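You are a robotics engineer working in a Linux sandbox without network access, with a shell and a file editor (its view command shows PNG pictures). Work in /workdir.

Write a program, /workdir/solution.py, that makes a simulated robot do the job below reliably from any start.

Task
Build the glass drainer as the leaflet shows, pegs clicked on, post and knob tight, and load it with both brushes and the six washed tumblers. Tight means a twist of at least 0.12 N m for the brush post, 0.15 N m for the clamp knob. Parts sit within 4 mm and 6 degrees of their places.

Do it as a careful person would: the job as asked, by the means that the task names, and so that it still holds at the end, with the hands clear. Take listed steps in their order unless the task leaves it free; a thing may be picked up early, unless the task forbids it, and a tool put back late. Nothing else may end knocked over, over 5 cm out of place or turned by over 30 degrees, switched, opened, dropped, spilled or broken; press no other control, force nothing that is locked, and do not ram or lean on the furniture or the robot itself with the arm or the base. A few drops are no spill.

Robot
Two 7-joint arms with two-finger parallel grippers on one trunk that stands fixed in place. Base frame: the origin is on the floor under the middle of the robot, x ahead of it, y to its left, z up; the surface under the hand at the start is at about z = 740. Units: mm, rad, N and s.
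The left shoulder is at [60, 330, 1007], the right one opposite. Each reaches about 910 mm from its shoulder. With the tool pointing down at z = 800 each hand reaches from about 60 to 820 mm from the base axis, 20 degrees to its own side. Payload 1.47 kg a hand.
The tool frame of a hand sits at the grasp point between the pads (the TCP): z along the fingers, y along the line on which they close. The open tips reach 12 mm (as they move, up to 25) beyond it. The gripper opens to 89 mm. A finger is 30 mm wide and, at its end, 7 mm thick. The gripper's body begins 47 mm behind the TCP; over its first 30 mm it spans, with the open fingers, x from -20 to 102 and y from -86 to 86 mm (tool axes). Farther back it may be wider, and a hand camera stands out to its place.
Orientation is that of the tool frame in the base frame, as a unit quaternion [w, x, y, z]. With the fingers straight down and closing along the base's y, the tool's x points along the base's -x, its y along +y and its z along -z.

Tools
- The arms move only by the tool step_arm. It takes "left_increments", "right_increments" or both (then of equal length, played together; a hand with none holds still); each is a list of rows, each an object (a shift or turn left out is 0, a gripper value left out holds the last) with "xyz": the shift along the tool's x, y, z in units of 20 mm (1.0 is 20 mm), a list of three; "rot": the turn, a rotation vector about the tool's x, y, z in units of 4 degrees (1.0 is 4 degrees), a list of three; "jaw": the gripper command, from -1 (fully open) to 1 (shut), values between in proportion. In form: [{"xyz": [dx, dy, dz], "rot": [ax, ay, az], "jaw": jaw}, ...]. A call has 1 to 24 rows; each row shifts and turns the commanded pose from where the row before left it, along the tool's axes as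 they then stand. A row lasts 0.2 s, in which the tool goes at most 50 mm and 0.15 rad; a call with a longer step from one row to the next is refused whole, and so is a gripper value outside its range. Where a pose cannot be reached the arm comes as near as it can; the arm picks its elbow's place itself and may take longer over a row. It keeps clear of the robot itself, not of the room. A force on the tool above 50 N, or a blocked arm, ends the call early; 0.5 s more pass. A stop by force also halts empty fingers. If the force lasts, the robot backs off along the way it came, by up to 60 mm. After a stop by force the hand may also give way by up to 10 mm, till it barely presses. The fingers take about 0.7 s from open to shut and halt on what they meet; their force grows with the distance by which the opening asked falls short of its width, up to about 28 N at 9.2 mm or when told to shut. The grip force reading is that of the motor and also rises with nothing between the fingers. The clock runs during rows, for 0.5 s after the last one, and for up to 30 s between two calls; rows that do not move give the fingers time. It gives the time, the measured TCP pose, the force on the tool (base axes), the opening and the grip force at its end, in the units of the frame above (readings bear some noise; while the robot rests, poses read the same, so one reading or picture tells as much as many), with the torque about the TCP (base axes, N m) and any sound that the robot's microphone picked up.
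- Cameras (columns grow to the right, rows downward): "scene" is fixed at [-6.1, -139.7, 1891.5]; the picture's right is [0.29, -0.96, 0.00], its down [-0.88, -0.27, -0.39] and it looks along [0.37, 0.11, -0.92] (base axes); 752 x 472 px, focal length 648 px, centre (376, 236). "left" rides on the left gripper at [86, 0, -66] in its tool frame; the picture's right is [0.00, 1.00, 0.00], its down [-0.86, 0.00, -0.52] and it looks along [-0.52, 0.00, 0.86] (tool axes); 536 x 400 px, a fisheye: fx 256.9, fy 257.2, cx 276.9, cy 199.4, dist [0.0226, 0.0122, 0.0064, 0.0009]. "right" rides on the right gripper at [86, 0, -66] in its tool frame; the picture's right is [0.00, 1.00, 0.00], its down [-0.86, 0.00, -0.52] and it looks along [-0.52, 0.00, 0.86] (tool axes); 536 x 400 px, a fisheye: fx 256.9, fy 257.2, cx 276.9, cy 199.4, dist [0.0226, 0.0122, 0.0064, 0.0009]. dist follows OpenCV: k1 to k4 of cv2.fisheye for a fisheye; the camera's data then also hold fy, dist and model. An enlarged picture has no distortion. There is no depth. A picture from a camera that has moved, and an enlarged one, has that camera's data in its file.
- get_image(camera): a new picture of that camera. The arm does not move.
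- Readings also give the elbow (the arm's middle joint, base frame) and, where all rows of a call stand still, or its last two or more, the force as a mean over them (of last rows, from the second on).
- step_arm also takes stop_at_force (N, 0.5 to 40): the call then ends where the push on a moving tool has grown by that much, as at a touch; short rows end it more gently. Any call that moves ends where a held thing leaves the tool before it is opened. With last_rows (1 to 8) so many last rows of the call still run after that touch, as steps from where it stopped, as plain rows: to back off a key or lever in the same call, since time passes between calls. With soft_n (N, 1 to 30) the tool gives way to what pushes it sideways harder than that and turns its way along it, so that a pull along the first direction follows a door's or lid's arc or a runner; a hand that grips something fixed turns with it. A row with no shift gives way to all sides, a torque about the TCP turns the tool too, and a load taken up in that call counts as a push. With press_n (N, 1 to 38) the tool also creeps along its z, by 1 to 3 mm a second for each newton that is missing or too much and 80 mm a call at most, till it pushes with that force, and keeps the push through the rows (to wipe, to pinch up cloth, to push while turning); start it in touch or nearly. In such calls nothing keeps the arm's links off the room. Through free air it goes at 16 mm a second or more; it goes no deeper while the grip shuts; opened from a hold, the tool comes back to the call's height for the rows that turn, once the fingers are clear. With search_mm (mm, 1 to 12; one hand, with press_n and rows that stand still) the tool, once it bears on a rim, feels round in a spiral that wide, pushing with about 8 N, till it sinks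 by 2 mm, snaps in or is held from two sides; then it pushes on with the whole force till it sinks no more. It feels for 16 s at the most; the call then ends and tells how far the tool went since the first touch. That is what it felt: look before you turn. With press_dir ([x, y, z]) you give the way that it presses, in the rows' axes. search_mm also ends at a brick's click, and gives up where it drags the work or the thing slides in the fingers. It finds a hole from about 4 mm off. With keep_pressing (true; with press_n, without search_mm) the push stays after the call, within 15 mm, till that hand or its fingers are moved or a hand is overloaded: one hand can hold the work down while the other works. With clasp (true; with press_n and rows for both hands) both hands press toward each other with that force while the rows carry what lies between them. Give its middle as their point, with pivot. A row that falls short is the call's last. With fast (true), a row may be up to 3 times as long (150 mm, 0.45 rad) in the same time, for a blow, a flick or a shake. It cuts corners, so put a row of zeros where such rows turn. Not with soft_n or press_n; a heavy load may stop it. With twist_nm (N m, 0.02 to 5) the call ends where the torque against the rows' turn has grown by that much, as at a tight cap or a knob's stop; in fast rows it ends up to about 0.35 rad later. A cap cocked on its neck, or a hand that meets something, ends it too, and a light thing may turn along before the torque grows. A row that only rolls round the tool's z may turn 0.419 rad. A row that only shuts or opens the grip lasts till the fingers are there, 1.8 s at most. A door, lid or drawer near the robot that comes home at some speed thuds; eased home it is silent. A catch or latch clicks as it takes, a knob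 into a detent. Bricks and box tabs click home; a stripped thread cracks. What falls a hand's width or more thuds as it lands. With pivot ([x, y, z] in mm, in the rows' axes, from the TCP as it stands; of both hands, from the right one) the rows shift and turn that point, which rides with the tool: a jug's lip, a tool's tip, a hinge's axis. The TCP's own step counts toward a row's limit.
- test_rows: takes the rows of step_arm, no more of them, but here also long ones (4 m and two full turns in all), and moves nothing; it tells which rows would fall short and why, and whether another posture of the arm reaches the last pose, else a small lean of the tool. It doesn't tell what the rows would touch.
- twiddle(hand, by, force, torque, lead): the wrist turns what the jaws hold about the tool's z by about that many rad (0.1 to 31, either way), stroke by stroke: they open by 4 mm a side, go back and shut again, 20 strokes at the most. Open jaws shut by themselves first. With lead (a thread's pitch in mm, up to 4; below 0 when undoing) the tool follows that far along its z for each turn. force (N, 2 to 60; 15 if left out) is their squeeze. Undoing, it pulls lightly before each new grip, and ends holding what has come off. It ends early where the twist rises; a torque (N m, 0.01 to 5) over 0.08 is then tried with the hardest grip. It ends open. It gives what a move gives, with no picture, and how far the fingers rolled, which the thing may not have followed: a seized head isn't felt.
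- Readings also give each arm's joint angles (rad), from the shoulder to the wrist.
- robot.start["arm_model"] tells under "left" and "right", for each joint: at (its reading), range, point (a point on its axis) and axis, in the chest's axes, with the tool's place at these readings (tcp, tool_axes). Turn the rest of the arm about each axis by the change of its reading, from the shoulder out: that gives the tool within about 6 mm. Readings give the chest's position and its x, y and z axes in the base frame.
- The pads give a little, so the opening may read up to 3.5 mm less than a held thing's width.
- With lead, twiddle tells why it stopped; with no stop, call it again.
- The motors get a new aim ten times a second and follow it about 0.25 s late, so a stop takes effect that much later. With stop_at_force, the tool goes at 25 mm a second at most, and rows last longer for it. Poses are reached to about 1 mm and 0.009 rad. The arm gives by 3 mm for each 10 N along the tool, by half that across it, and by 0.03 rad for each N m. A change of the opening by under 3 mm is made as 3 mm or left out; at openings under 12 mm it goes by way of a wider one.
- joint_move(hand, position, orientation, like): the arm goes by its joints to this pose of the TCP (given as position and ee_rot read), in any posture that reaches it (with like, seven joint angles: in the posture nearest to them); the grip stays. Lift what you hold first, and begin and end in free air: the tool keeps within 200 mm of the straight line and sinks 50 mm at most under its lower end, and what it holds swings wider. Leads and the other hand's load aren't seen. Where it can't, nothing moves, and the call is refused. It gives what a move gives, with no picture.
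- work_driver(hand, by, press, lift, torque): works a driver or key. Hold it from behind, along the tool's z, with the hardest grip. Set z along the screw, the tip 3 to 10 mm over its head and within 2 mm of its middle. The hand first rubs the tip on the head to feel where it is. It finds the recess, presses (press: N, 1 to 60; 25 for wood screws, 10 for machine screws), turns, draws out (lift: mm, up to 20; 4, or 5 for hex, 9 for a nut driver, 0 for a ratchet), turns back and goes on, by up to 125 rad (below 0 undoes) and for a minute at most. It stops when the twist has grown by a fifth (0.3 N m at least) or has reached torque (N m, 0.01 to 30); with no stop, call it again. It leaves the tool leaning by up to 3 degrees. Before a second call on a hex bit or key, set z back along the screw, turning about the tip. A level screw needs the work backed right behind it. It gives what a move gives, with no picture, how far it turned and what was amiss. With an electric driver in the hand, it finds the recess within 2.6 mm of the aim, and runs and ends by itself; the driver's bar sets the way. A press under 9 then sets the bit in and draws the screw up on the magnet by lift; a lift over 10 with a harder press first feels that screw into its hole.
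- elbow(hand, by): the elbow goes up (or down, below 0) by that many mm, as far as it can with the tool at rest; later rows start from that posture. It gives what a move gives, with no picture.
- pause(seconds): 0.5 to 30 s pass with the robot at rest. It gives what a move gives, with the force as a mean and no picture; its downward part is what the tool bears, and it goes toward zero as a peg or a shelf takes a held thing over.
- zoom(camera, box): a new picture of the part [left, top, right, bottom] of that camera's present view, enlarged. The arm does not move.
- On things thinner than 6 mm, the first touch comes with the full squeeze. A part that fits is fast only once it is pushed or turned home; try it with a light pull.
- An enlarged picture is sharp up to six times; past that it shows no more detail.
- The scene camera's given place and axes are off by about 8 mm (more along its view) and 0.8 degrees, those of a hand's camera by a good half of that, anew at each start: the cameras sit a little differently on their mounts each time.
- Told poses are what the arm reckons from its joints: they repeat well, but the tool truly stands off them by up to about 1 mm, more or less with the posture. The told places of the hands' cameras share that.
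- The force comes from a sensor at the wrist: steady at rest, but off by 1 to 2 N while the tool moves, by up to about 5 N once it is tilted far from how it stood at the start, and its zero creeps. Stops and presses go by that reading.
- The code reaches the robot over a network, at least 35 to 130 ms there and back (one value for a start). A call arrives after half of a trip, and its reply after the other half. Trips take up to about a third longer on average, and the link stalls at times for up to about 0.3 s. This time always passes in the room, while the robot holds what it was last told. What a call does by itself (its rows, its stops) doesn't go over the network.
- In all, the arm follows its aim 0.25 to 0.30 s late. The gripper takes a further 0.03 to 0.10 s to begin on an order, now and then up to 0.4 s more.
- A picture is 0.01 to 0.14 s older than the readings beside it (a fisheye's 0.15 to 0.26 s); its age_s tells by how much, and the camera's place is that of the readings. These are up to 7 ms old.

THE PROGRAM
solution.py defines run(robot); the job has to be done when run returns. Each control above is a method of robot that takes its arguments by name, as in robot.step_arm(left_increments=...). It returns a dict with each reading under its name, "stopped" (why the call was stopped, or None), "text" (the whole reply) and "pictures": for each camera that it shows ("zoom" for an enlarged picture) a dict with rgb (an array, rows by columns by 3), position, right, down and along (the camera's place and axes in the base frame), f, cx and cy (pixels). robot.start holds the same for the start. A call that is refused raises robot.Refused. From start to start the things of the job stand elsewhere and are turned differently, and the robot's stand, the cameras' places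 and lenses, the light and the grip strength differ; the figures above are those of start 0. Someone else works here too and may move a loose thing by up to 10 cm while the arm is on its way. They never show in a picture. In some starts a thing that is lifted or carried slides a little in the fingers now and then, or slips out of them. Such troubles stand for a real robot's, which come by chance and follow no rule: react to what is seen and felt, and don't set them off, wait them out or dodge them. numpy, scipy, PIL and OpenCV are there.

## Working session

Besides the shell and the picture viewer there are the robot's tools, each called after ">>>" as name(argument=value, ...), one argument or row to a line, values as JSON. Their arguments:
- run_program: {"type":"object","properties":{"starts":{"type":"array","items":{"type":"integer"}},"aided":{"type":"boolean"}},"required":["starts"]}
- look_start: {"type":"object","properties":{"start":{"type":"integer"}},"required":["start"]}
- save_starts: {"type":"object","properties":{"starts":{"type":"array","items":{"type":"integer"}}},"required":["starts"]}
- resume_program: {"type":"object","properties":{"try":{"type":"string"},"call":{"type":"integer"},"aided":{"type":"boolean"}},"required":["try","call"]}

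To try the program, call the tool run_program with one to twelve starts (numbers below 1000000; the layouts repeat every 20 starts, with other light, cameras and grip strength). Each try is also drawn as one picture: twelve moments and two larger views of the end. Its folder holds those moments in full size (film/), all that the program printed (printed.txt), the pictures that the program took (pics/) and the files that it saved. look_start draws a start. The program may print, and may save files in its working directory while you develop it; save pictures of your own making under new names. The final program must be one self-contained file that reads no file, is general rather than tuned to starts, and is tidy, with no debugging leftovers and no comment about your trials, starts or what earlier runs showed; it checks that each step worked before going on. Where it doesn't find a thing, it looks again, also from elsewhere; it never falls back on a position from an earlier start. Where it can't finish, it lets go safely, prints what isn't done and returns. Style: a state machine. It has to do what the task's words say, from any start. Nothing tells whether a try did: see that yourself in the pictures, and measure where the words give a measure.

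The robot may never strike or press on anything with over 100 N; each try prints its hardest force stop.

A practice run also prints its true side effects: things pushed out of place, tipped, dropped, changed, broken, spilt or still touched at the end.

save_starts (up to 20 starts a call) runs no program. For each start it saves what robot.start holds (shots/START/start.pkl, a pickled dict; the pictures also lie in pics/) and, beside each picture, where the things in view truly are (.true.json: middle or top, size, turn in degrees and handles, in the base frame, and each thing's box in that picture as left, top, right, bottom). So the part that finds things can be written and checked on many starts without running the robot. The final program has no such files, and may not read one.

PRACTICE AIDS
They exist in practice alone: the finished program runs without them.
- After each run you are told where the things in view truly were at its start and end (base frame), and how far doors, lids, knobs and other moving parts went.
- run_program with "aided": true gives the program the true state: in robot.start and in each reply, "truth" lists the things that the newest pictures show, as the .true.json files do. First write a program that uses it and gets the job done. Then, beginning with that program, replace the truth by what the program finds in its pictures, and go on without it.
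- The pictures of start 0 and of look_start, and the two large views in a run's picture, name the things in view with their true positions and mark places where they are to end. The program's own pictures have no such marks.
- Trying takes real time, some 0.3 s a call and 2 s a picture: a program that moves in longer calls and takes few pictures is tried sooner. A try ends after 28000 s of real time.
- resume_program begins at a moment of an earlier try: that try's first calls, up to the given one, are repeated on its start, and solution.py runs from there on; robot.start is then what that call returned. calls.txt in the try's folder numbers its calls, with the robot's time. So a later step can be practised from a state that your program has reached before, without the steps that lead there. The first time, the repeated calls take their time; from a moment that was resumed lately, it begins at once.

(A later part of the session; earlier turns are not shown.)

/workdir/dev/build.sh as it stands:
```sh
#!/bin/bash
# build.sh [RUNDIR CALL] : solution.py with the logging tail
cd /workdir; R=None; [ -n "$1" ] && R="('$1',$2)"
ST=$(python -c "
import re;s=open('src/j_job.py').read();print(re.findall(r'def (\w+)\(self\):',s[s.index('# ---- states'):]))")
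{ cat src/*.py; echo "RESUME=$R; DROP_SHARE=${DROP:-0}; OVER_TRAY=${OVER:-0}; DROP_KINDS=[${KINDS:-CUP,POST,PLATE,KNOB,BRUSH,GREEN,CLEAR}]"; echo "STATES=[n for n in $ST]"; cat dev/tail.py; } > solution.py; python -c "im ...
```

```bash
cd /workdir; cat src/j_job.py
```

```text
# --------------------------------------------------------------------------- the job

SURVEY_VIEWS = ((350, 290, 1080, 0, 3), (480, 220, 1080, 0, 35), (700, 380, 1070, 20, 32), (430, 500, 1060, 80, 20))
TRAY_VIEWS = ((80, 0), (-80, 10))
WIDE_BOX = (120, 20, 434, 334)
TORQUES, TORQUE_MARGIN = {POST: 0.12, KNOB: 0.15}, 0.05
LEAST_ROLL, MOST_ROLL = 10, 70
TABLE_HEIGHT, SIDE_GIVE = 740.0, 0.2
MOST_SETBACKS, MOST_TAKES = 9, 70


class Job:
    """A state machine: each state is a method that returns the next state, or raises Setback."""

    def __init__(self, robot):
        self.link = Link(robot)
        self.hands = [Hand(self.link, name) for name in ("left", "right")]
        self.scene = Scene(TABLE_HEIGHT)
        self.planner = Planner(self.scene, self.hands)
        self.hand, self.slot, self.take, self.goal = self.hands[0], None, None, None
        self.setbacks = self.takes = self.surveys = self.gaugings = self.inspections = 0
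        self.puzzled = self.askew = False

    def run(self):
        state = self.survey
        while state:
            try:
                state = state()
            except Exception as setback:
                print(f"setback in {state.__name__}: {setback}")
                self.setbacks += 1
                if state == self.finish:
                    break
                state = self.recover if self.setbacks < 2 * MOST_SETBACKS else self.finish
        self.report()

    def report(self):
        missing = [f"{count} x {kind.name}" for kind, count in self.scene.wanted.items()]
        missing += [f"{slot.kind.name} (not seen in its place)" for slot in self.scene.slots if slot.doubted]
        missing += [f"{slot.kind.name} (not tight)" for slot in self.scene.slack] + ["plate (askew)"] * self.askew
        print("not done: " + ", ".join(missing) if missing else "done")

    # ---- moves that several states use

    def travel(self, hand, goal, opening=None):
        try:
            hand.go(self.planner.path(hand, goal, max(opening or 0, hand.opening)), opening)
        except Setback:
            if not hand.load or hand.holds:
                self.planner.spoilt.append((hand, goal))
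            raise

    def park(self, hand):
        """Brings the hand home; by the joints if there is no straight way or the arm is twisted."""
        if norm(hand.aim.p - hand.home.p) > 5:
            try:
                self.travel(hand, hand.home)
            except Setback:
                hand.play(line(hand.aim, hand.aim.at_height(hand.home.p[2])))
        if norm(hand.aim.p - hand.home.p) > 5 or hand.twist(hand.joints, hand.aim) > 0.4:
            hand.unwind(hand.home)

    def views(self, hand, target, distance):
        """Pictures of the target, from one side after another."""
        side = bearing(hand.aim.R[:, 0])
        for more in (0, 100, -100, 180):
            pose = self.planner.viewpoint(hand, target, distance, side + more * DEG, 10 * DEG)
            if pose:
                self.travel(hand, pose, FULL_OPENING)
                yield hand.snap()

    def look_round(self):
        """Pictures of the whole table by both hands, from somewhat other places each time."""
        pictures, aside = [], 30 * np.sin(2.0 * self.surveys)
        self.surveys += 1
        for hand in self.hands:
            self.park(hand)
        for x, y, z, side, pitch in SURVEY_VIEWS:
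            poses = [Pose([x, hand.side * (y + aside), z], downward(hand.side * side * DEG, pitch * DEG))
                     for hand in self.hands]
            paths = {hand: line(hand.aim, pose) for hand, pose in zip(self.hands, poses)}
            play_together(self.link, paths, dict.fromkeys(self.hands, FULL_OPENING))
            pictures += [hand.snap() for hand in self.hands]
        play_together(self.link, {hand: line(hand.aim, hand.home) for hand in self.hands})
        return pictures

    def calibrate(self, pictures):
        """Finds how the cameras sit and where the tray is; returns the close pictures of it."""
        for hand in self.hands:
            hand.eye.learn_table([picture for picture in pictures if picture.eye is hand.eye][1])
        rough, close, trays = self.scene.spot_tray(pictures), [], []
        for hand in self.hands:
            own = []
            for side, pitch in TRAY_VIEWS:
                pose = self.planner.viewpoint(hand, rough.p, 400, hand.side * side * DEG, pitch * DEG)
                self.travel(hand, pose or hand.aim)
                own.append(hand.snap(WIDE_BOX))
            self.park(hand)
            tray, support = calibrate(own, rough)
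            if support < 0.7:
                raise Setback(f"the {hand.name} camera does not make out the tray and the fingers")
            close, trays = close + own, trays + [tray]
        self.scene.adopt_tray(Pose((trays[0].p + trays[1].p) / 2, trays[0].R), close)
        return close

    def sight_of(self, slot, picture, error=4):
        """Where the picture shows the slot's part, how far that is from its place (mm) and how clearly."""
        seat = self.scene.seat(slot)
        pose, support = fit_pose(slot.kind, seat, [picture], error)
        ends = np.outer([-1, 1], 54 * X * (slot.kind is PLATE))
        return pose, np.linalg.norm(pose(ends) - seat(ends), axis=1).max(), support

    def sees_in_place(self, slot, picture):
        _, offset, support = self.sight_of(slot, picture)
        return support > 0.35 and offset < 3

    def drainer_views(self, target, distance=300):
        return (picture for picture in self.views(self.hand, target, distance) if self.scene.track_tray([picture]))

    def follow_tray(self, picture):
        if not self.scene.track_tray([picture]):
            raise Setback("the tray is not where it was")

    def descend(self, pose, rise):
        """Feels its way down to the pose from that high over it; tells whether it got there untouched."""
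        self.hand.move(pose.shifted((rise - HOVER / 2) * Z))
        return self.hand.feel_down(rise - HOVER / 2, step=5) < 2.5

    def rise(self, height):
        """Goes straight up; the last few millimetres do not matter."""
        hand, goal = self.hand, self.hand.aim.shifted(height * Z)
        if hand.play(line(hand.aim, goal, step=25))["stopped"] or norm(hand.aim.p - goal.p) > HOVER / 2:
            raise Setback(f"the {hand.name} hand does not come up")

    def let_go(self, opening, thing):
        hand = self.hand
        hand.grip(opening)
        hand.load = None
        self.rise(rise_over(thing, hand.aim))

    def leave_in_slot(self):
        self.slot.filled = True
        self.let_go(self.hand.load_width + LET_GO, Thing(self.slot.kind, self.scene.seat(self.slot)))

    def put_away(self):
        """Lowers what is still held until it bears, and opens the fingers."""
        hand = self.hand
        if hand.holds:
            hand.feel_down(hand.carried.skin[:, 2].min() - self.scene.table + 3)
        if hand.load:
            hand.grip(hand.load_width + LET_GO)
            hand.load = None

    # ---- states

    def survey(self):
        pictures = self.look_round()
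        if self.scene.tray:
            self.scene.refind_tray(pictures)
        else:
            pictures += self.calibrate(pictures)
        self.scene.take_stock(pictures)
        return self.scour if self.puzzled or not self.scene.tidy else self.choose

    def scour(self):
        """Something is missing or in the way: looks again from other places, and closely at the drainer."""
        self.scene.take_stock(self.look_round(), list(self.drainer_views(self.scene.tray.pose.p)))
        self.puzzled = False
        return self.choose

    def choose(self):
        """Takes up the leaflet's next step, and plans how to get a part there."""
        self.slot = next(iter(self.scene.slack), self.scene.next_slot)
        self.takes += 1
        if self.takes > MOST_TAKES or self.setbacks >= MOST_SETBACKS:
            return self.finish
        if not self.slot:
            return self.inspect
        if self.slot.filled:
            self.take = self.planner.regrip(self.slot)
        else:
            self.take, self.goal = self.planner.plan(self.slot)
        if self.take.hand is not self.hand or self.hand.twist(self.hand.joints, self.hand.aim) > 0.9:
            self.park(self.hand)
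        self.hand = self.take.hand
        return self.regrip if self.slot.filled else self.approach

    def approach(self):
        """Hovers over the part and looks whether it is still there."""
        hand, take, thing = self.hand, self.take, self.take.thing
        self.travel(hand, take.pose.shifted(rise_over(thing, take.pose) * Z), take.opening)
        pose, support = fit_pose(thing.kind, thing.pose, [hand.snap()], 10)
        if support < 0.45:
            return self.relocate
        shift, thing.pose = norm(pose.p - thing.pose.p), pose
        self.scene.note_rails(thing)
        return self.choose if shift > 3 and not self.planner.allows(take) else self.pick

    def pick(self):
        hand, take, thing = self.hand, self.take, self.take.thing
        rise = rise_over(thing, take.pose)
        if not self.descend(take.pose, rise) or abs(hand.grip(0) - take.grip.width) > take.grip.play:
            print(f"missed the {thing.kind.name}")
            self.planner.spoilt.append((hand, take.pose))
            hand.grip(take.opening)
            self.rise(rise)
            return self.relocate
        self.scene.loose.remove(thing)
        self.scene.phantoms = []
        hand.load, hand.load_width = Thing(thing.kind, hand.pose.inverse() @ thing.pose), hand.opening
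        return self.carry

    def relocate(self):
        """Looks for a part that is not where it was; nearby first, if one picture is enough to tell it."""
        scene, thing = self.scene, self.take.thing
        print(f"looking for the {thing.kind.name} again")
        scene.loose = [other for other in scene.loose if other is not thing]
        plain = thing.kind is not POST and not scene.by_tray(thing)
        for picture in islice(self.views(self.hand, thing.middle, 300), 2 if plain else 0):
            found = scene.search([picture], {thing.kind: 1}, scene.loose + scene.fitted + scene.blocks,
                                 thing.pose.p - 160, thing.pose.p + 160, 3)
            if found and found[0].support > 0.45:
                scene.loose += found
                return self.choose
        scene.phantoms.append(thing)
        self.puzzled, self.setbacks = True, self.setbacks + 1
        return self.survey

    def carry(self):
        """Brings the load over its goal and measures there how it lies in the fingers."""
        hand, goal = self.hand, self.goal
        self.travel(hand, goal.pose(hand.load.pose).shifted(goal.approach * Z))
        before = hand.load.pose
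        hand.look_at_load()
        if not hand.holds:
            raise Setback(f"the {hand.load.kind.name} has slipped out")
        if norm(swing(before.axis, hand.load.pose.axis)) > 5 * DEG or norm(hand.load.pose.p - before.p) > 6:
            print(f"the {hand.load.kind.name} has slid in the fingers")
            self.goal = self.planner.new_goal(hand, self.slot, bool(goal.slot))
            return self.carry
        return self.insert if goal.slot else self.set_down

    def set_down(self):
        hand, kind = self.hand, self.hand.load.kind
        hand.move(self.goal.pose(hand.load.pose).shifted(10 * Z))
        if hand.feel_down(12, force=3, step=3) > 9 or not hand.holds:
            raise Setback(f"the {kind.name} did not reach the table")
        thing = self.scene.settled(kind, hand.pose @ hand.load.pose)
        self.scene.loose.append(thing)
        self.let_go(hand.load_width + SPREAD, thing)
        return self.survey if self.puzzled else self.choose

    def insert(self):
        """Lines the load up with its slot as the camera sees it now and lowers it in; feels about if it bears."""
        hand, slot, scene = self.hand, self.slot, self.scene
        before = scene.seat(slot)
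        self.follow_tray(hand.snap().without([hand.carried]))
        self.goal.part = scene.seat(slot) @ before.inverse() @ self.goal.part
        seated, self.link.snaps = self.goal.pose(hand.load.pose), 0
        ring = [(1.6 + self.setbacks % 2) * heading(angle) for angle in np.array([0, 180, 60, 240, 120, 300]) * DEG]
        for offset, height in [(0 * Z, slot.depth + 14)] + [(spot, slot.depth + 4) for spot in ring]:
            hand.move(seated.shifted(offset + height * Z), step=15)
            self.puzzled = hand.feel_down(height + 4) - 4 > slot.lip
            if self.puzzled:
                raise Setback(f"something is in the way of the {slot.kind.name}")
            hand.press_down(5, 4)
            if not hand.holds:
                break
            if hand.pose.p[2] - seated.p[2] < slot.catch:
                return self.click if slot.kind is PEG else self.screw if slot.kind in TORQUES else self.release
            hand.move(hand.aim.shifted(4 * Z))
        raise Setback(f"the {slot.kind.name} did not go in")

    def click(self):
        """Presses ever harder; the arm bends outward under the push, so it gives way to the force from the side."""
        hand = self.hand
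        for force in (10, 16, 20, 25, 30):
            if not self.link.snaps:
                hand.press_down(force, 6, SIDE_GIVE * flat(hand.reading("ft_force")))
        home = self.link.snaps or hand.look_at_load() and hand.carried.pose.p[2] < self.goal.part.p[2] + 1.5
        if not (home or self.link.snaps):
            raise Setback("the peg did not click")
        self.slot.fast = True
        return self.release

    def screw(self):
        """Runs the part down its thread till it is snug, with the tool on its axis."""
        hand, slot = self.hand, self.slot
        seat = (hand.pose @ hand.load.pose).p
        upright = Pose(seat, downward(bearing(hand.aim.R[:, 0]))).shifted(slot.kind.grips[0].pose.p)
        shift = upright.p - hand.aim.p
        if norm(flat(shift)) > 1.2 or shift[2] > 2 or lean_of(hand.aim) > 1.5 * DEG:
            hand.grip(hand.load_width + 8)
            hand.move(upright, step=10)
        if not LEAST_ROLL < hand.spin(MOST_ROLL) < MOST_ROLL - 1:
            hand.spin(-MOST_ROLL)
            hand.grip(0)
            raise Setback(f"the {slot.kind.name} does not run down its thread")
        self.leave_in_slot()
        return self.choose

    def regrip(self):
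        """Brings the open fingers round the part that is screwed on."""
        hand, take = self.hand, self.take
        rise = rise_over(take.thing, take.pose)
        self.travel(hand, take.pose.shifted(rise * Z), take.opening)
        self.follow_tray(hand.snap())
        take.thing.pose, hand.load_width = self.scene.seat(self.slot), take.grip.width
        if not self.descend(take.pose, rise):
            raise Setback(f"something is in the way to the {self.slot.kind.name}")
        return self.tighten

    def tighten(self):
        """Turns the part on against the measured twist; if it still runs freely, spins it further down."""
        hand, slot = self.hand, self.slot
        twist = hand.wrench()
        if twist < TORQUES[slot.kind] + TORQUE_MARGIN:
            hand.spin(MOST_ROLL)
            self.leave_in_slot()
            raise Setback(f"the {slot.kind.name} is not tight")
        print(f"{slot.kind.name} tightened to {twist:.2f} N m")
        slot.fast = True
        return self.release

    def release(self):
        slot = self.slot
        slot.doubted = not slot.fast
        self.leave_in_slot()
        if slot.doubted:
            return self.check
        self.setbacks = 0
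        return self.gauge_plate if slot.kind is KNOB else self.choose

    def check(self):
        """Looks whether the part sits in its place; one that is seen beside it is taken again."""
        slot, astray = self.slot, []
        for picture in self.drainer_views(self.scene.seat(slot).p):
            if self.sees_in_place(slot, picture):
                slot.doubted, self.setbacks = False, 0
                return self.choose
            pose, offset, support = self.sight_of(slot, picture, 12)
            astray += [pose] if support > 0.6 and offset > 3 else []
            if len(astray) > 1 and norm(astray[-1].p - astray[-2].p) < 3:
                print(f"the {slot.kind.name} sits beside its place")
                slot.filled = slot.doubted = False
                self.setbacks += 1
                self.scene.loose.append(Thing(slot.kind, pose))
                return self.choose
        raise Setback(f"the {slot.kind.name} is not seen in its place")

    def gauge_plate(self):
        """Measures where the plate's holes are. It is askew if the post has turned back; the knob drives that home."""
        plate, = self.scene.slots_for(PLATE)
        sights = (self.sight_of(plate, picture, 10) for picture in self.drainer_views(self.scene.seat(plate).p))
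        pose, offset, _ = next((sight for sight in sights if sight[2] > 0.55), (None, NEVER, 0))
        print(f"the plate's holes are {offset:.1f} mm off their places")
        self.askew, self.gaugings = offset > 4, self.gaugings + 1
        if offset > 3 and self.gaugings < 3:
            self.slot.fast = False
        elif pose:
            self.scene.note_plate(pose)
        return self.choose

    def inspect(self):
        """A last look at what is only loaded; whatever is not seen is looked for on the table."""
        unseen = self.scene.slots_for(BRUSH, GREEN, CLEAR)
        for picture in self.drainer_views(self.scene.tray.pose.p, 380):
            unseen = [slot for slot in unseen if not self.sees_in_place(slot, picture)]
            if not unseen:
                break
        for slot in self.scene.slots_for(BRUSH, GREEN, CLEAR):
            slot.doubted = slot in unseen
        self.inspections += 1
        return self.survey if unseen and self.inspections < 2 else self.finish

    def recover(self):
        """With a load still in hand, tries again or sets it down; else has another look at everything."""
        hand = self.hand
        hand.aim, self.scene.phantoms = hand.pose, []
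        if hand.holds and self.setbacks < MOST_SETBACKS + 3:
            self.rise(HOVER)
            hand.aim = hand.pose
            self.puzzled |= self.setbacks % 3 == 0 or self.setbacks >= MOST_SETBACKS
            self.goal = self.planner.new_goal(hand, self.slot, not self.puzzled)
            return self.carry
        self.put_away()
        self.puzzled |= self.setbacks > 1
        return self.survey if self.setbacks < MOST_SETBACKS else self.finish

    def finish(self):
        self.put_away()
        for hand in self.hands:
            self.park(hand)


def run(robot):
    Job(robot).run()
```

```bash
cd /workdir; cat src/h_hand.py
```

```text
# --------------------------------------------------------------------------- hands

IN_GRIP = (6, 6, 0.5, 0.7, 0.7, 6)
THREAD_LEAD, WRENCH_STEP, WRENCH_STEPS, HARD_HOME = 1.25, 2 * DEG, 40, 0.3


@lru_cache(maxsize=None)
def hand_points(opening):
    """Points over the hand and the margin that each is given; the finger ends are known best."""
    boxes = hand_boxes(opening)
    parts = [box_points(box, 10 if box[2, 1] > 0 else 15) for box in boxes]
    return np.vstack(parts), np.concatenate([np.full(len(part), 0.0 if box[2, 1] > 0 else 4.0)
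                                             for part, box in zip(parts, boxes)])


class Hand(Arm):
    """An arm with its camera and its load: a Thing whose pose is in the tool frame."""

    def __init__(self, link, name):
        super().__init__(link, name)
        data = link.robot.start["pictures"][name]
        self.eye = Eye(data, self.pose)
        self.lens = Picture(data, self.eye, self.pose.p, self.opening)
        self.load, self.load_width = None, 0.0
        self.home = Pose([490, 670 * self.side, 1040], downward(40 * DEG * self.side))

    def snap(self, box=None):
        self.link.settle()
        if box is None:
            data = self.link.call("get_image", camera=self.name)["pictures"][self.name]
        else:
            data = self.link.call("zoom", camera=self.name, box=[int(edge) for edge in box])["pictures"]["zoom"]
        picture = Picture(data, self.eye, self.pose.p, self.opening)
        self.aim = picture.tool
        return picture

    def close_up(self, points):
        """An enlarged picture of these points, which are given in the tool frame."""
        pixels = self.lens.project(self.eye.mount.inverse()(points))
        half = min(np.ptp(pixels, axis=0).max() / 2 + 25, 150)
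        middle = np.clip((pixels.min(0) + pixels.max(0)) / 2, half, self.lens.size - half)
        return self.snap(np.r_[middle - half, middle + half])

    @property
    def holds(self):
        return self.load is not None and abs(self.opening - self.load_width) < 4

    @property
    def carried(self):
        return Thing(self.load.kind, self.aim @ self.load.pose)

    def look_at_load(self):
        """Measures how the load lies between the fingers now; it may have slid or swung."""
        picture, kind = self.close_up(self.load.skin), self.load.kind
        pads = picture.tool @ Pose((tip_reach(self.opening) - 10) * Z, np.array([X, Z, -Y]).T)
        for errors in ((0.8, 3), (9,), (18,)):
            fits = [fit_pose(kind, picture.tool @ self.load.pose, [picture], error, IN_GRIP, pads) for error in errors]
            pose, support = max(fits, key=lambda found: found[1])
            if support > 0.55:
                self.load.pose = picture.tool.inverse() @ pose
                return True
        return False

    def spin(self, angle):
        """Runs a part along its thread by that angle, or till it gets stiff or comes off; returns how far."""
        sense, limit, rolled = np.sign(angle), {"torque": 0.06} if angle > 0 else {}, 0.0
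        for _ in range(8):
            reply = self.link.call("twiddle", hand=self.name, by=sense * min(abs(angle) - rolled, 31),
                                   lead=sense * THREAD_LEAD, force=20, **limit)
            rolled += abs(reply["fingers rolled"])
            if reply["stopped"] or self.holds or rolled > abs(angle) - 0.5:
                break
        self.aim = self.pose
        return rolled

    def wrench(self):
        """Grips and turns on in small steps till the part is hard home; returns the second highest twist."""
        if self.chain.roll_sense * self.joints[6] > WRENCH_STEPS * WRENCH_STEP:
            self.move(self.aim @ Pose(R=turn(-WRENCH_STEPS * WRENCH_STEP * Z)))
        self.link.settle()
        zero, twists = self.reading("moment")[2], [0.0, 0.0]
        self.grip(0)
        for _ in range(WRENCH_STEPS):
            self.play([self.aim @ Pose(R=turn(WRENCH_STEP * Z))], still=2)
            twists = sorted([*twists, self.reading("moment")[2] - zero])
            if twists[-2] > HARD_HOME:
                break
        return twists[-2]


# --------------------------------------------------------------------------- planning

NEVER = np.inf
HOVER, TRAVEL_GAP, ROOMY, ELBOW_ROOM = 25.0, 18.0, 22.0, 90.0
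MOST_LEAN = 63 * DEG
EASY, MOST_TWIST = 100, 1.3
LOW_FIRST, HIGH_FIRST = (40, 65, 90, 115, 140, 165, 195, 230, 285), (150, 195, 230, 285, 115, 80, 40)


def lean_of(pose):
    return np.arccos(np.clip(-pose.axis[2], -1, 1))


def awkwardness(hand, points):
    """How far the points lie outside the ring round the shoulder where the arm works freely, or across the body."""
    ring = np.abs(np.linalg.norm((points - hand.shoulder)[..., :2], axis=-1) - 465) - 115
    return np.maximum(ring, 0) + 0.7 * np.maximum(-hand.side * points[..., 1], 0)


def raises(kind, grip):
    """Whether a part can be stood on the table from this grip; with a pitch below 0 the camera goes down."""
    return -35 * DEG - kind.lean < grip.pitch < MOST_LEAN + kind.lean


def cheapest(options):
    return min(options, key=lambda option: option[0], default=(NEVER, None))


class Take:
    """A way for one hand to take one thing."""

    def __init__(self, hand, thing, grip, pose):
        self.hand, self.thing, self.grip = hand, thing, grip
        self.held = pose.inverse() @ thing.pose
        self.opening = grip.opening

    @property
    def pose(self):
        return self.thing.pose @ self.held.inverse()


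class Goal:
    """Where the tool lets go of its load: in a slot or, with none, on the table."""

    def __init__(self, pose, held, slot=None):
        self.part, self.slot = pose @ held, slot
        self.approach = HOVER + (slot.depth if slot else 0)

    def pose(self, held):
        return self.part @ held.inverse()


def rise_over(thing, pose):
    """How far a hand at this pose has to rise to have its finger tips over the thing."""
    return thing.skin[:, 2].max() + HOVER - pose(25 * Z)[2] + 15 * np.sin(lean_of(pose))


class Planner:
    """Chooses hands, grips, places and paths that are in reach and keep clear of everything."""

    def __init__(self, scene, hands):
        self.scene, self.hands, self.spoilt, self.crowded = scene, hands, [], []
        self.things, self.bounds, self.robot = [], None, {}

    def refresh(self):
        self.things = self.scene.things
        self.bounds = np.array([thing.bounds for thing in self.things]).reshape(-1, 2, 3)
        for hand, other in zip(self.hands, self.hands[::-1]):
            centres, radii = other.chain.spheres(other.posture(other.home)[0])
            bases = [level(arm.shoulder, z) for arm in (hand, other) for z in (780, 860, 940)]
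            self.robot[hand] = (np.vstack([centres, other.home(-70 * Z), bases]),
                                np.r_[radii + 20, 130, np.full(3, 75), np.full(3, 100)])

    def gaps(self, hand, points, margins):
        """The room between some spheres and the table, the robot and each thing."""
        lows, highs = (np.ascontiguousarray(points.T) + sign * (margins + ROOMY) for sign in (-1, 1))
        low, high = lows.min(1), highs.max(1)
        centres, radii = self.robot[hand]
        near = np.linalg.norm(np.clip(centres, low, high) - centres, axis=1) < radii
        gaps = np.full(2 + len(self.things), ROOMY)
        gaps[-1] = low[2] + ROOMY - self.scene.table
        gaps[-2] = (cdist(centres[near], points) - radii[near, None] - margins).min(initial=ROOMY)
        for i in np.flatnonzero(np.all((self.bounds[:, 0] < high) & (self.bounds[:, 1] > low), axis=1)):
            near = np.all((self.bounds[i, 0, :, None] < highs) & (self.bounds[i, 1, :, None] > lows), axis=0)
            if near.any():
                gaps[i] = (self.things[i].distance(points[near]) - margins[near]).min()
        return gaps

    def arm_gaps(self, hand, joints):
        centres, radii = hand.chain.spheres(joints)
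        return self.gaps(hand, centres[4:], radii[4:])

    def rate(self, hand, pose, opening, rise):
        """The cost of having the hand at this pose and of going straight up from it."""
        if norm(pose(-200 * Z) - hand.shoulder) > 790:
            return NEVER
        points, margins = hand_points(round(opening))
        gaps = self.gaps(hand, pose(points), margins)
        if gaps.min() < 1.2:
            return NEVER
        joints, slack = hand.posture(pose)
        if slack > 0.1:
            slack = min(slack, hand.chain.follow(joints, [pose.shifted(rise * Z)])[1])
        if slack < 0.1:
            return NEVER
        halfway = self.gaps(hand, pose(points) + rise / 2 * Z, margins)
        gaps = np.min([gaps, halfway, self.arm_gaps(hand, joints)], axis=0)
        if gaps.min() < 1.2:
            return NEVER
        spoilt = sum(who is hand and norm(bad.p - pose.p) < 80 and norm(turn_vector(bad.R.T @ pose.R)) < 0.5
                     for who, bad in self.spoilt)
        crowding = (np.maximum(ROOMY - gaps, 0) ** 2).sum() / 12
        strain = 80 * max(0.55 - slack, 0) + 4 * abs(joints[4]) + 60 * max(0.3 - joints[5], 0) + 2 * abs(joints[6])
        return crowding + strain + 0.4 * lean_of(pose) / DEG + 0.1 * awkwardness(hand, pose.p) + 60 * spoilt

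    def grasp(self, thing, grip, spin):
        """The tool's pose for a grip, drawn back so that the finger tips stay off the ground."""
        pose = thing.pose @ spin @ grip.pose
        if lean_of(pose) > MOST_LEAN or abs(pose.R[2, 1]) > 0.3:
            return None
        lowest = min(pose(hand_points(round(width))[0][hand_points(round(width))[1] == 0])[:, 2].min()
                     for width in (grip.width, grip.opening))
        back = max(0, self.scene.ground(thing.middle) + 2 - lowest) / -pose.axis[2]
        return pose.shifted(-back * pose.axis) if back < grip.bite - 1 else None

    def take(self, hand, thing, grip):
        """The cost and the best way of taking the thing with that hand and grip."""
        poses = [self.grasp(thing, grip, spin) for spin in thing.kind.spins]
        cost, pose = cheapest((self.rate(hand, pose, grip.opening, rise_over(thing, pose)), pose)
                              for pose in poses if pose)
        return cost + grip.risk, pose and Take(hand, thing, grip, pose)

    def allows(self, take):
        self.refresh()
        return self.rate(take.hand, take.pose, take.opening, rise_over(take.thing, take.pose)) < NEVER

    def takes(self, thing, grips):
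        takes = [self.take(hand, thing, grip) for hand in self.hands for grip in grips]
        return sorted([option for option in takes if option[0] < NEVER], key=lambda option: option[0])

    def into_slot(self, hand, held, width, slot):
        """The cost and goal of fitting a part that is held like this."""
        poses = [self.scene.seat(slot) @ spin @ held.inverse() for spin in slot.kind.spins]
        cost, pose = cheapest((self.rate(hand, pose, width + LET_GO, slot.depth + HOVER), pose)
                              for pose in poses if lean_of(pose) < slot.kind.tilt + 2.5 * DEG)
        return cost, pose and Goal(pose, held, slot)

    def finish_costs(self, slot):
        """What it costs each hand to fit a part that it finds standing."""
        plain = [grip for grip in slot.kind.grips if 0 <= grip.pitch <= min(slot.kind.tilt, 31 * DEG)]
        return {hand: min(self.into_slot(hand, grip.pose.inverse(), grip.width, slot)[0] for grip in plain)
                for hand in self.hands}

    def free_spots(self, thing, room, onward):
        """Places on the table with that much room, best first; onward gives each hand's cost of going on from one."""
        cells = Chart([], self.scene.table, TABLE_LOW, TABLE_HIGH, 35).cells.reshape(-1, 3)
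        cells = cells[self.scene.open_ground(cells) & (self.scene.inset(cells) > room + 30)]
        for crowded in self.crowded:
            cells = cells[crowded.distance(cells) > room + ELBOW_ROOM + 20]
        others = [other for other in self.things if other is not thing]
        free = np.min([other.distance(cells + z * Z) for other in others for z in (10, 30)], axis=0)
        costs = np.min([cost + 0.4 * awkwardness(hand, cells) for hand, cost in onward.items()], axis=0)
        costs += 0.02 * np.linalg.norm(cells - thing.pose.p, axis=1) + 0.4 * np.maximum(room + 55 - free, 0)
        return [(costs[i], cells[i]) for i in np.argsort(costs) if free[i] > room + 20 and costs[i] < NEVER]

    def onto_table(self, hand, thing, held, width, finish, standing):
        """The cost and goal of setting a part down, standing or lying, where it is better to be had."""
        kind, pitch = thing.kind, np.arctan2(held.axis[0], -held.axis[2])
        lying = np.sign(pitch) * np.arccos(np.clip(kind.rests[-1].axis[2] / np.hypot(*held.axis[::2]), -1, 1))
        tip = np.clip(pitch, -kind.lean, kind.lean) if standing else lying
        if abs(pitch - tip) > MOST_LEAN or (abs(held.axis[1]) > 0.2 if standing else kind.rests[-1].axis[2] > 0.9):
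            return NEVER, None
        skin = held(kind.shape.skin) @ downward(0, pitch - tip).T
        middle = (skin.min(0) + skin.max(0)) / 2
        offset, room = -level(middle, skin[:, 2].min()), np.hypot(*(skin - middle).T[:2]).max()
        onward = {other: cost + 12 * (other is not hand) for other, cost in finish.items()} if standing else {hand: 0}
        options = []
        for cost, spot in self.free_spots(thing, room, onward)[:90]:
            if len(options) == 3:
                break
            poses = [Pose(spot + turn(side * Z) @ offset, downward(side, pitch - tip))
                     for side in np.arange(0, 360, 20) * DEG]
            rated = [(self.rate(hand, pose, width + SPREAD, 2 * HOVER), pose) for pose in poses]
            if not standing:
                rated = [(here + self.raising_cost(hand, self.scene.settled(kind, pose @ held)), pose)
                         for here, pose in rated if here < NEVER]
            here, pose = cheapest(rated)
            if here < NEVER:
                options.append((cost + here, Goal(pose, held)))
        return cheapest(options)

    def raising_cost(self, hand, thing):
        return min(self.take(hand, thing, grip)[0] for grip in thing.kind.grips if raises(thing.kind, grip))

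    def direct(self, thing, slot):
        """The cheapest take that leads straight into the slot; pitched grips are tried while they may be cheaper."""
        best = NEVER, None, None
        for grip in thing.kind.grips:
            if abs(grip.pitch) <= thing.kind.tilt and best[0] > 15 + abs(grip.pitch) / DEG:
                for cost, take in self.takes(thing, [grip]):
                    more, goal = self.into_slot(take.hand, take.held, grip.width, slot)
                    best = cheapest([best, (cost + more, take, goal)])
        return best

    def staged(self, thing, finish, standing):
        """The cheapest take that leads to a better place on the table."""
        options = []
        grips = [grip for grip in thing.kind.grips if raises(thing.kind, grip) or not standing]
        for cost, take in self.takes(thing, grips):
            if len(options) < 2:
                more, goal = self.onto_table(take.hand, thing, take.held, take.grip.width, finish, standing)
                options += [(cost + more, take, goal)] if goal else []
        return cheapest(options)

    def fetch(self, things, slot):
        """The cost, take and goal that bring one of the things into the slot, or else nearer to it."""
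        best = NEVER, None
        for thing in things:
            best = cheapest([best, self.direct(thing, slot)])
            if best[0] < EASY:
                return best
        finish = self.finish_costs(slot)
        for standing in (True, False):
            for thing in things if standing or best[0] == NEVER else ():
                cost, *option = self.staged(thing, finish, standing)
                best = cheapest([best, (cost + 30, *option)])
                if best[0] < 2 * EASY:
                    return best
        return best

    def aside(self, thing):
        """The cost, take and goal that get a thing out of the way."""
        anywhere = dict.fromkeys(self.hands, 0)
        standing = self.staged(thing, anywhere, True)
        return standing if standing[0] < NEVER else self.staged(thing, anywhere, False)

    def ways(self, slot):
        """What may be done next for the slot, in this order: clear the tray, fetch a part, make room round one."""
        loose, in_the_way, self.crowded = self.scene.loose, self.scene.obstacles(slot), []
        for thing in loose:
            if thing in in_the_way or self.scene.ground(thing.middle) > self.scene.table:
                fits = thing.kind is slot.kind and in_the_way in ([], [thing])
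                yield self.fetch([thing], slot) if fits else self.aside(thing)
        if in_the_way:
            return
        parts = [thing for thing in loose if thing.kind is slot.kind]
        parts.sort(key=lambda thing: min(awkwardness(hand, thing.pose.p) + 0.1 * norm(thing.pose.p - hand.shoulder)
                                         for hand in self.hands) - 1000 * thing.upright)
        yield self.fetch(parts, slot)
        pairs = [(part.distance(other.skin).min(), part, other)
                 for part in parts for other in loose if other not in parts]
        for gap, part, neighbour in sorted(pairs, key=lambda pair: pair[0]):
            if gap < ELBOW_ROOM:
                self.crowded = [part]
                yield self.aside(neighbour)

    def plan(self, slot):
        self.refresh()
        for cost, *take_and_goal in self.ways(slot):
            if cost < NEVER:
                return take_and_goal
        raise Setback(f"no {slot.kind.name} is to be had")

    def regrip(self, slot):
        """The take of a part that is screwed on."""
        self.refresh()
        for _, take in self.takes(Thing(slot.kind, self.scene.seat(slot)), slot.kind.grips[:1]):
            return take
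        raise Setback(f"the {slot.kind.name} is out of reach")

    def new_goal(self, hand, slot, fit):
        """Where to go with the load as it is held now; fit tells whether it may go into the slot."""
        self.refresh()
        held, width = hand.load.pose, hand.load_width
        fit = fit and hand.load.kind is slot.kind and not self.scene.obstacles(slot)
        goal = self.into_slot(hand, held, width, slot)[1] if fit else None
        for standing in (True, False):
            goal = goal or self.onto_table(hand, hand.carried, held, width, self.finish_costs(slot), standing)[1]
        if not goal:
            raise Setback(f"there is no place for the {hand.load.kind.name}")
        return goal

    def viewpoint(self, hand, target, distance, side, pitch=0.0):
        """A pose that looks at the target, swung toward the shoulder as far as the reach needs."""
        self.refresh()
        R = downward(side, pitch)
        away = -R @ (hand.eye.told.R @ [0, -0.14, 0.99] * distance + hand.eye.told.p)
        for angle in range(0, 50, 10):
            swung = turn(angle * DEG * unit(cross(Z, hand.shoulder - target)))
            pose = Pose(target + swung @ away, swung @ R)
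            if self.rate(hand, pose, FULL_OPENING, 0) < 45:
                return pose
        return None

    def path(self, hand, goal, opening):
        """A way to the goal (up, across, down) that keeps hand, load and arm clear and, if it can, the arm untwisted.

        A load goes low, so that it does not fall far if it slips; an empty hand goes over all loose parts.
        """
        self.refresh()
        points, margins = hand_points(round(opening))
        if hand.load:
            points, margins = np.vstack([points, hand.load.skin]), np.r_[margins, np.zeros(len(hand.load.skin))]
        beacons = ((hand.aim.p + goal.p) / 2, goal), (hand.aim.p, hand.aim), (goal.p, goal)
        hub = level(hand.shoulder, min(hand.aim.p[2], goal.p[2]))
        detours = [[Pose(hub + radius * unit(flat(beacon - hub)), downward(bearing(like.R[:, 1]) + np.pi / 2))]
                   for beacon, like in beacons for radius in (560, 430)]
        ways = []
        for detour in [[]] + detours:
            tours = (self.tour(hand, [self.lifted(hand, pose, points, rise) for pose in (hand.aim, *detour, goal)],
                               goal, points, margins) for rise in (LOW_FIRST if hand.load else HIGH_FIRST))
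            ways += islice(filter(None, tours), 1)
            if ways and ways[-1][0] < MOST_TWIST:
                break
        if not ways:
            raise Setback(f"there is no way for the {hand.name} hand")
        return cheapest(ways)[1]

    def lifted(self, hand, pose, points, rise):
        """The pose with these points that high over the table, or as high as the arm reaches."""
        lifts = np.arange(self.scene.table + rise - pose(points)[:, 2].min(), 0, -20)
        return next((high for high in (pose.shifted(lift * Z) for lift in lifts) if hand.posture(high)[1] > 0.15), pose)

    def tour(self, hand, stops, goal, points, margins):
        """The arm's twist at the end and the poses through the stops; only the climb and the descent may be tight."""
        poses, joints, across = [], hand.joints, []
        for leg, (start, end) in enumerate(zip([hand.aim] + stops, stops + [goal])):
            if norm(end.p - start.p) > 0.1 or norm(end.R - start.R) > 1e-3:
                route, track, slack = hand.route(start, joints, end, step=36 if hand.load else ROW_MM)
                if slack < min(0.05, hand.chain.slack(hand.joints) - 0.02):
                    return None
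                across += zip([start] + route, route, track) if 0 < leg < len(stops) else []
                poses, joints = poses + route + [end], track[-1]
        for before, after, posture in across:
            gaps = [self.gaps(hand, cloud, margins) for cloud in (before(points), (before(points) + after(points)) / 2)]
            *things, robot, table = np.min(gaps + [self.arm_gaps(hand, posture) + 6], axis=0)
            if min([table] + things) < TRAVEL_GAP or robot < 0:
                return None
        return hand.twist(joints, goal), poses or [goal]
```

```bash
cd /workdir; bash dev/build.sh; echo "LIMIT=5400" >> solution.py; tail -3 solution.py; grep -n "^RESUME" solution.py
```

```text
    except Exception: log(traceback.format_exc()); raise
    finally: _dump(); _print('calls',DEV['n'],'sim',round(DEV['t']),'real',round(time.time()-DEV['T0']))
LIMIT=5400
2158:RESUME=None; DROP_SHARE=0; OVER_TRAY=0; DROP_KINDS=[CUP,POST,PLATE,KNOB,BRUSH,GREEN,CLEAR]
```

>>> run_program(
  starts=[54,57,59,75,61,69],
)

```text
start 54: the program crashed; ended at 1429 s after 638 calls; force stops 0; side effects: none; picture: runs/044_start54/film.png
truly, at the start (base frame, mm): 
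truly, at the end (base frame, mm): drainer base middle [414.0, 53.0, 751.0], turned -97.0 degrees; washed tumbler middle [451.0, 9.0, 793.0], turned 5.0 degrees; washed tumbler middle [462.0, 92.0, 793.0], turned -145.0 degrees; washed tumbler middle [470.0, 174.0, 793.0], turned -111.0 degrees; washed tumbler middle [376.0, 103.0, 793.0], turned -97.0 degrees; washed tumbler middle [366.0, 18.0, 793.0], turned 37.0 degrees; washed tumbler middle [386.0, 183.0, 793.0], turned -80.0 degrees; brush arm middle [400.0, -70.0, 861.0], turned -97.0 degrees; drip cup middle [452.0, -77.0, 763.0], turned 129.0 degrees; glass brush middle [454.0, -76.0, 842.0], turned 25.0 degrees; drip cup middle [345.0, -64.0, 763.0], turned -30.0 degrees; glass brush middle [347.0, -63.0, 842.0], turned -49.0 degrees; draining peg middle [367.0, 20.0, 781.0], turned 14.0 degrees; brush post middle [399.0, -71.0, 814.0], turned -52.0 degrees; clamp knob middle [399.0, -71.0, 875.0], turned 9.0 degrees
#146 setback in carry: the right arm did not get there: stopped in row 19 (right hand): the held thing left the tool; the commanded pose is now the measured one
#235 looking for the peg again
#266 the peg has slid in the fingers
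#416 post tightened to 0.32 N m
#471 knob tightened to 0.32 N m
#476 the plate's holes are 1.3 mm off their places
calls 638 sim 1429 real 2387
Traceback (most recent call last):
  File "solution.py", line 2254, in run
    J.run()
    ~~~~~^^
  File "solution.py", line 1795, in run
    self.report()
    ~~~~~~~~~~~^^
  File "solution.py", line 1800, in report
    missing += [f"{slot.kind.name} (not tight)" for slot in self.scene.slack] + ["plate (askew)"] * self.askew
                                                                                ~~~~~~~~~~~~~~~~~~^~~~~~~~~~~~
TypeError: can't multiply sequence by non-int of type 'numpy.bool'

start 57: the program crashed; ended at 1331 s after 613 calls; force stops 0; side effects: none; picture: runs/044_start57/film.png
truly, at the start (base frame, mm): 
truly, at the end (base frame, mm): drainer base middle [453.0, -42.0, 751.0], turned -89.0 degrees; washed tumbler middle [497.0, -81.0, 793.0], turned -37.0 degrees; washed tumbler middle [496.0, 2.0, 793.0], turned -102.0 degrees; washed tumbler middle [494.0, 84.0, 793.0], turned -38.0 degrees; washed tumbler middle [409.0, 2.0, 793.0], turned -72.0 degrees; washed tumbler middle [410.0, -80.0, 793.0], turned -76.0 degrees; washed tumbler middle [409.0, 83.0, 793.0], turned -36.0 degrees; brush arm middle [455.0, -166.0, 861.0], turned -89.0 degrees; drip cup middle [509.0, -165.0, 763.0], turned 112.0 degrees; glass brush middle [507.0, -166.0, 842.0], turned -82.0 degrees; drip cup middle [401.0, -168.0, 763.0], turned -66.0 degrees; glass brush middle [401.0, -167.0, 842.0], turned -84.0 degrees; draining peg middle [411.0, -82.0, 781.0], turned -21.0 degrees; brush post middle [455.0, -167.0, 814.0], turned -75.0 degrees; clamp knob middle [455.0, -167.0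, 875.0], turned 155.0 degrees
#162 the peg has slid in the fingers
#402 post tightened to 0.33 N m
#453 knob tightened to 0.40 N m
#458 the plate's holes are 0.7 mm off their places
calls 613 sim 1331 real 2090
Traceback (most recent call last):
  File "solution.py", line 2254, in run
    J.run()
    ~~~~~^^
  File "solution.py", line 1795, in run
    self.report()
    ~~~~~~~~~~~^^
  File "solution.py", line 1800, in report
    missing += [f"{slot.kind.name} (not tight)" for slot in self.scene.slack] + ["plate (askew)"] * self.askew
                                                                                ~~~~~~~~~~~~~~~~~~^~~~~~~~~~~~
TypeError: can't multiply sequence by non-int of type 'numpy.bool'

start 59: the program crashed; ended at 1352 s after 595 calls; force stops 0; side effects: none; picture: runs/044_start59/film.png
truly, at the start (base frame, mm): 
truly, at the end (base frame, mm): drainer base middle [600.0, 100.0, 751.0], turned -90.0 degrees; washed tumbler middle [643.0, 59.0, 793.0], turned -39.0 degrees; washed tumbler middle [643.0, 144.0, 793.0], turned -113.0 degrees; washed tumbler middle [643.0, 224.0, 793.0], turned -87.0 degrees; washed tumbler middle [556.0, 145.0, 793.0], turned -38.0 degrees; washed tumbler middle [557.0, 61.0, 793.0], turned -151.0 degrees; washed tumbler middle [556.0, 225.0, 793.0], turned -26.0 degrees; brush arm middle [599.0, -24.0, 861.0], turned -91.0 degrees; drip cup middle [654.0, -25.0, 763.0], turned 3.0 degrees; glass brush middle [546.0, -23.0, 842.0], turned -70.0 degrees; drip cup middle [545.0, -25.0, 763.0], turned -78.0 degrees; glass brush middle [654.0, -24.0, 842.0], turned 120.0 degrees; draining peg middle [557.0, 61.0, 781.0], turned -69.0 degrees; brush post middle [600.0, -25.0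, 814.0], turned -76.0 degrees; clamp knob middle [600.0, -25.0, 875.0], turned -119.0 degrees; arm rest middle [452.0, 373.0, 746.0], turned -101.0 degrees
#381 post tightened to 0.34 N m
#438 knob tightened to 0.31 N m
#443 the plate's holes are 1.5 mm off their places
calls 595 sim 1352 real 2239
Traceback (most recent call last):
  File "solution.py", line 2254, in run
    J.run()
    ~~~~~^^
  File "solution.py", line 1795, in run
    self.report()
    ~~~~~~~~~~~^^
  File "solution.py", line 1800, in report
    missing += [f"{slot.kind.name} (not tight)" for slot in self.scene.slack] + ["plate (askew)"] * self.askew
                                                                                ~~~~~~~~~~~~~~~~~~^~~~~~~~~~~~
TypeError: can't multiply sequence by non-int of type 'numpy.bool'

start 75: the program crashed; ended at 1399 s after 624 calls; force stops 0; side effects: none; picture: runs/044_start75/film.png
truly, at the start (base frame, mm): 
truly, at the end (base frame, mm): drainer base middle [649.0, 12.0, 751.0], turned 88.0 degrees; washed tumbler middle [608.0, 54.0, 793.0], turned 90.0 degrees; washed tumbler middle [604.0, -29.0, 793.0], turned 161.0 degrees; washed tumbler middle [600.0, -112.0, 793.0], turned -50.0 degrees; washed tumbler middle [691.0, -32.0, 793.0], turned -92.0 degrees; washed tumbler middle [693.0, 50.0, 793.0], turned -101.0 degrees; washed tumbler middle [687.0, -115.0, 793.0], turned 86.0 degrees; brush arm middle [654.0, 137.0, 861.0], turned -92.0 degrees; drip cup middle [708.0, 136.0, 763.0], turned -140.0 degrees; glass brush middle [709.0, 134.0, 842.0], turned -168.0 degrees; drip cup middle [599.0, 138.0, 763.0], turned -48.0 degrees; glass brush middle [601.0, 140.0, 842.0], turned -57.0 degrees; draining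 peg middle [693.0, 50.0, 781.0], turned -10.0 degrees; brush post middle [653.0, 137.0, 814.0], turned 47.0 degrees; clamp knob middle [653.0, 137.0, 875.0], turned 146.0 degrees
#212 the peg has slid in the fingers
#402 post tightened to 0.31 N m
#457 knob tightened to 0.34 N m
#462 the plate's holes are 0.4 mm off their places
calls 624 sim 1399 real 2433
Traceback (most recent call last):
  File "solution.py", line 2254, in run
    J.run()
    ~~~~~^^
  File "solution.py", line 1795, in run
    self.report()
    ~~~~~~~~~~~^^
  File "solution.py", line 1800, in report
    missing += [f"{slot.kind.name} (not tight)" for slot in self.scene.slack] + ["plate (askew)"] * self.askew
                                                                                ~~~~~~~~~~~~~~~~~~^~~~~~~~~~~~
TypeError: can't multiply sequence by non-int of type 'numpy.bool'

start 61: the program crashed; ended at 1311 s after 569 calls; force stops 0; side effects: none; picture: runs/044_start61/film.png
truly, at the start (base frame, mm): 
truly, at the end (base frame, mm): drainer base middle [510.0, -61.0, 751.0], turned -93.0 degrees; washed tumbler middle [550.0, -103.0, 793.0], turned -29.0 degrees; washed tumbler middle [560.0, 62.0, 793.0], turned -103.0 degrees; washed tumbler middle [555.0, -19.0, 793.0], turned -126.0 degrees; washed tumbler middle [463.0, -97.0, 793.0], turned -134.0 degrees; washed tumbler middle [469.0, -15.0, 793.0], turned -46.0 degrees; washed tumbler middle [474.0, 67.0, 793.0], turned -30.0 degrees; brush arm middle [503.0, -185.0, 861.0], turned -93.0 degrees; drip cup middle [449.0, -182.0, 763.0], turned 169.0 degrees; glass brush middle [449.0, -182.0, 842.0], turned -133.0 degrees; drip cup middle [557.0, -188.0, 763.0], turned -69.0 degrees; glass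 brush middle [557.0, -187.0, 842.0], turned -170.0 degrees; draining peg middle [465.0, -97.0, 781.0], turned 36.0 degrees; brush post middle [503.0, -186.0, 814.0], turned -64.0 degrees; clamp knob middle [503.0, -186.0, 875.0], turned -80.0 degrees; parts block middle [408.0, -346.0, 760.0], turned -90.0 degrees
#154 looking for the peg again
#355 post tightened to 0.32 N m
#411 knob tightened to 0.36 N m
#416 the plate's holes are 0.8 mm off their places
calls 569 sim 1311 real 2358
Traceback (most recent call last):
  File "solution.py", line 2254, in run
    J.run()
    ~~~~~^^
  File "solution.py", line 1795, in run
    self.report()
    ~~~~~~~~~~~^^
  File "solution.py", line 1800, in report
    missing += [f"{slot.kind.name} (not tight)" for slot in self.scene.slack] + ["plate (askew)"] * self.askew
                                                                                ~~~~~~~~~~~~~~~~~~^~~~~~~~~~~~
TypeError: can't multiply sequence by non-int of type 'numpy.bool'

start 69: the program crashed; ended at 1349 s after 607 calls; force stops 0; side effects: none; picture: runs/044_start69/film.png
truly, at the start (base frame, mm): 
truly, at the end (base frame, mm): drainer base middle [536.0, 46.0, 751.0], turned -90.0 degrees; washed tumbler middle [579.0, 6.0, 793.0], turned -36.0 degrees; washed tumbler middle [579.0, 89.0, 793.0], turned -129.0 degrees; washed tumbler middle [579.0, 172.0, 793.0], turned -79.0 degrees; washed tumbler middle [493.0, 90.0, 793.0], turned -85.0 degrees; washed tumbler middle [494.0, 8.0, 793.0], turned -119.0 degrees; washed tumbler middle [495.0, 171.0, 793.0], turned -61.0 degrees; brush arm middle [535.0, -79.0, 861.0], turned -90.0 degrees; drip cup middle [481.0, -78.0, 763.0], turned 68.0 degrees; glass brush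 middle [483.0, -78.0, 842.0], turned -78.0 degrees; drip cup middle [590.0, -78.0, 763.0], turned 63.0 degrees; glass brush middle [589.0, -78.0, 842.0], turned 99.0 degrees; draining peg middle [493.0, 7.0, 781.0], turned -69.0 degrees; brush post middle [535.0, -79.0, 814.0], turned -60.0 degrees; clamp knob middle [535.0, -79.0, 875.0], turned -77.0 degrees
#390 post tightened to 0.31 N m
#449 knob tightened to 0.34 N m
#454 the plate's holes are 0.5 mm off their places
calls 607 sim 1349 real 2289
Traceback (most recent call last):
  File "solution.py", line 2254, in run
    J.run()
    ~~~~~^^
  File "solution.py", line 1795, in run
    self.report()
    ~~~~~~~~~~~^^
  File "solution.py", line 1800, in report
    missing += [f"{slot.kind.name} (not tight)" for slot in self.scene.slack] + ["plate (askew)"] * self.askew
                                                                                ~~~~~~~~~~~~~~~~~~^~~~~~~~~~~~
TypeError: can't multiply sequence by non-int of type 'numpy.bool'
```

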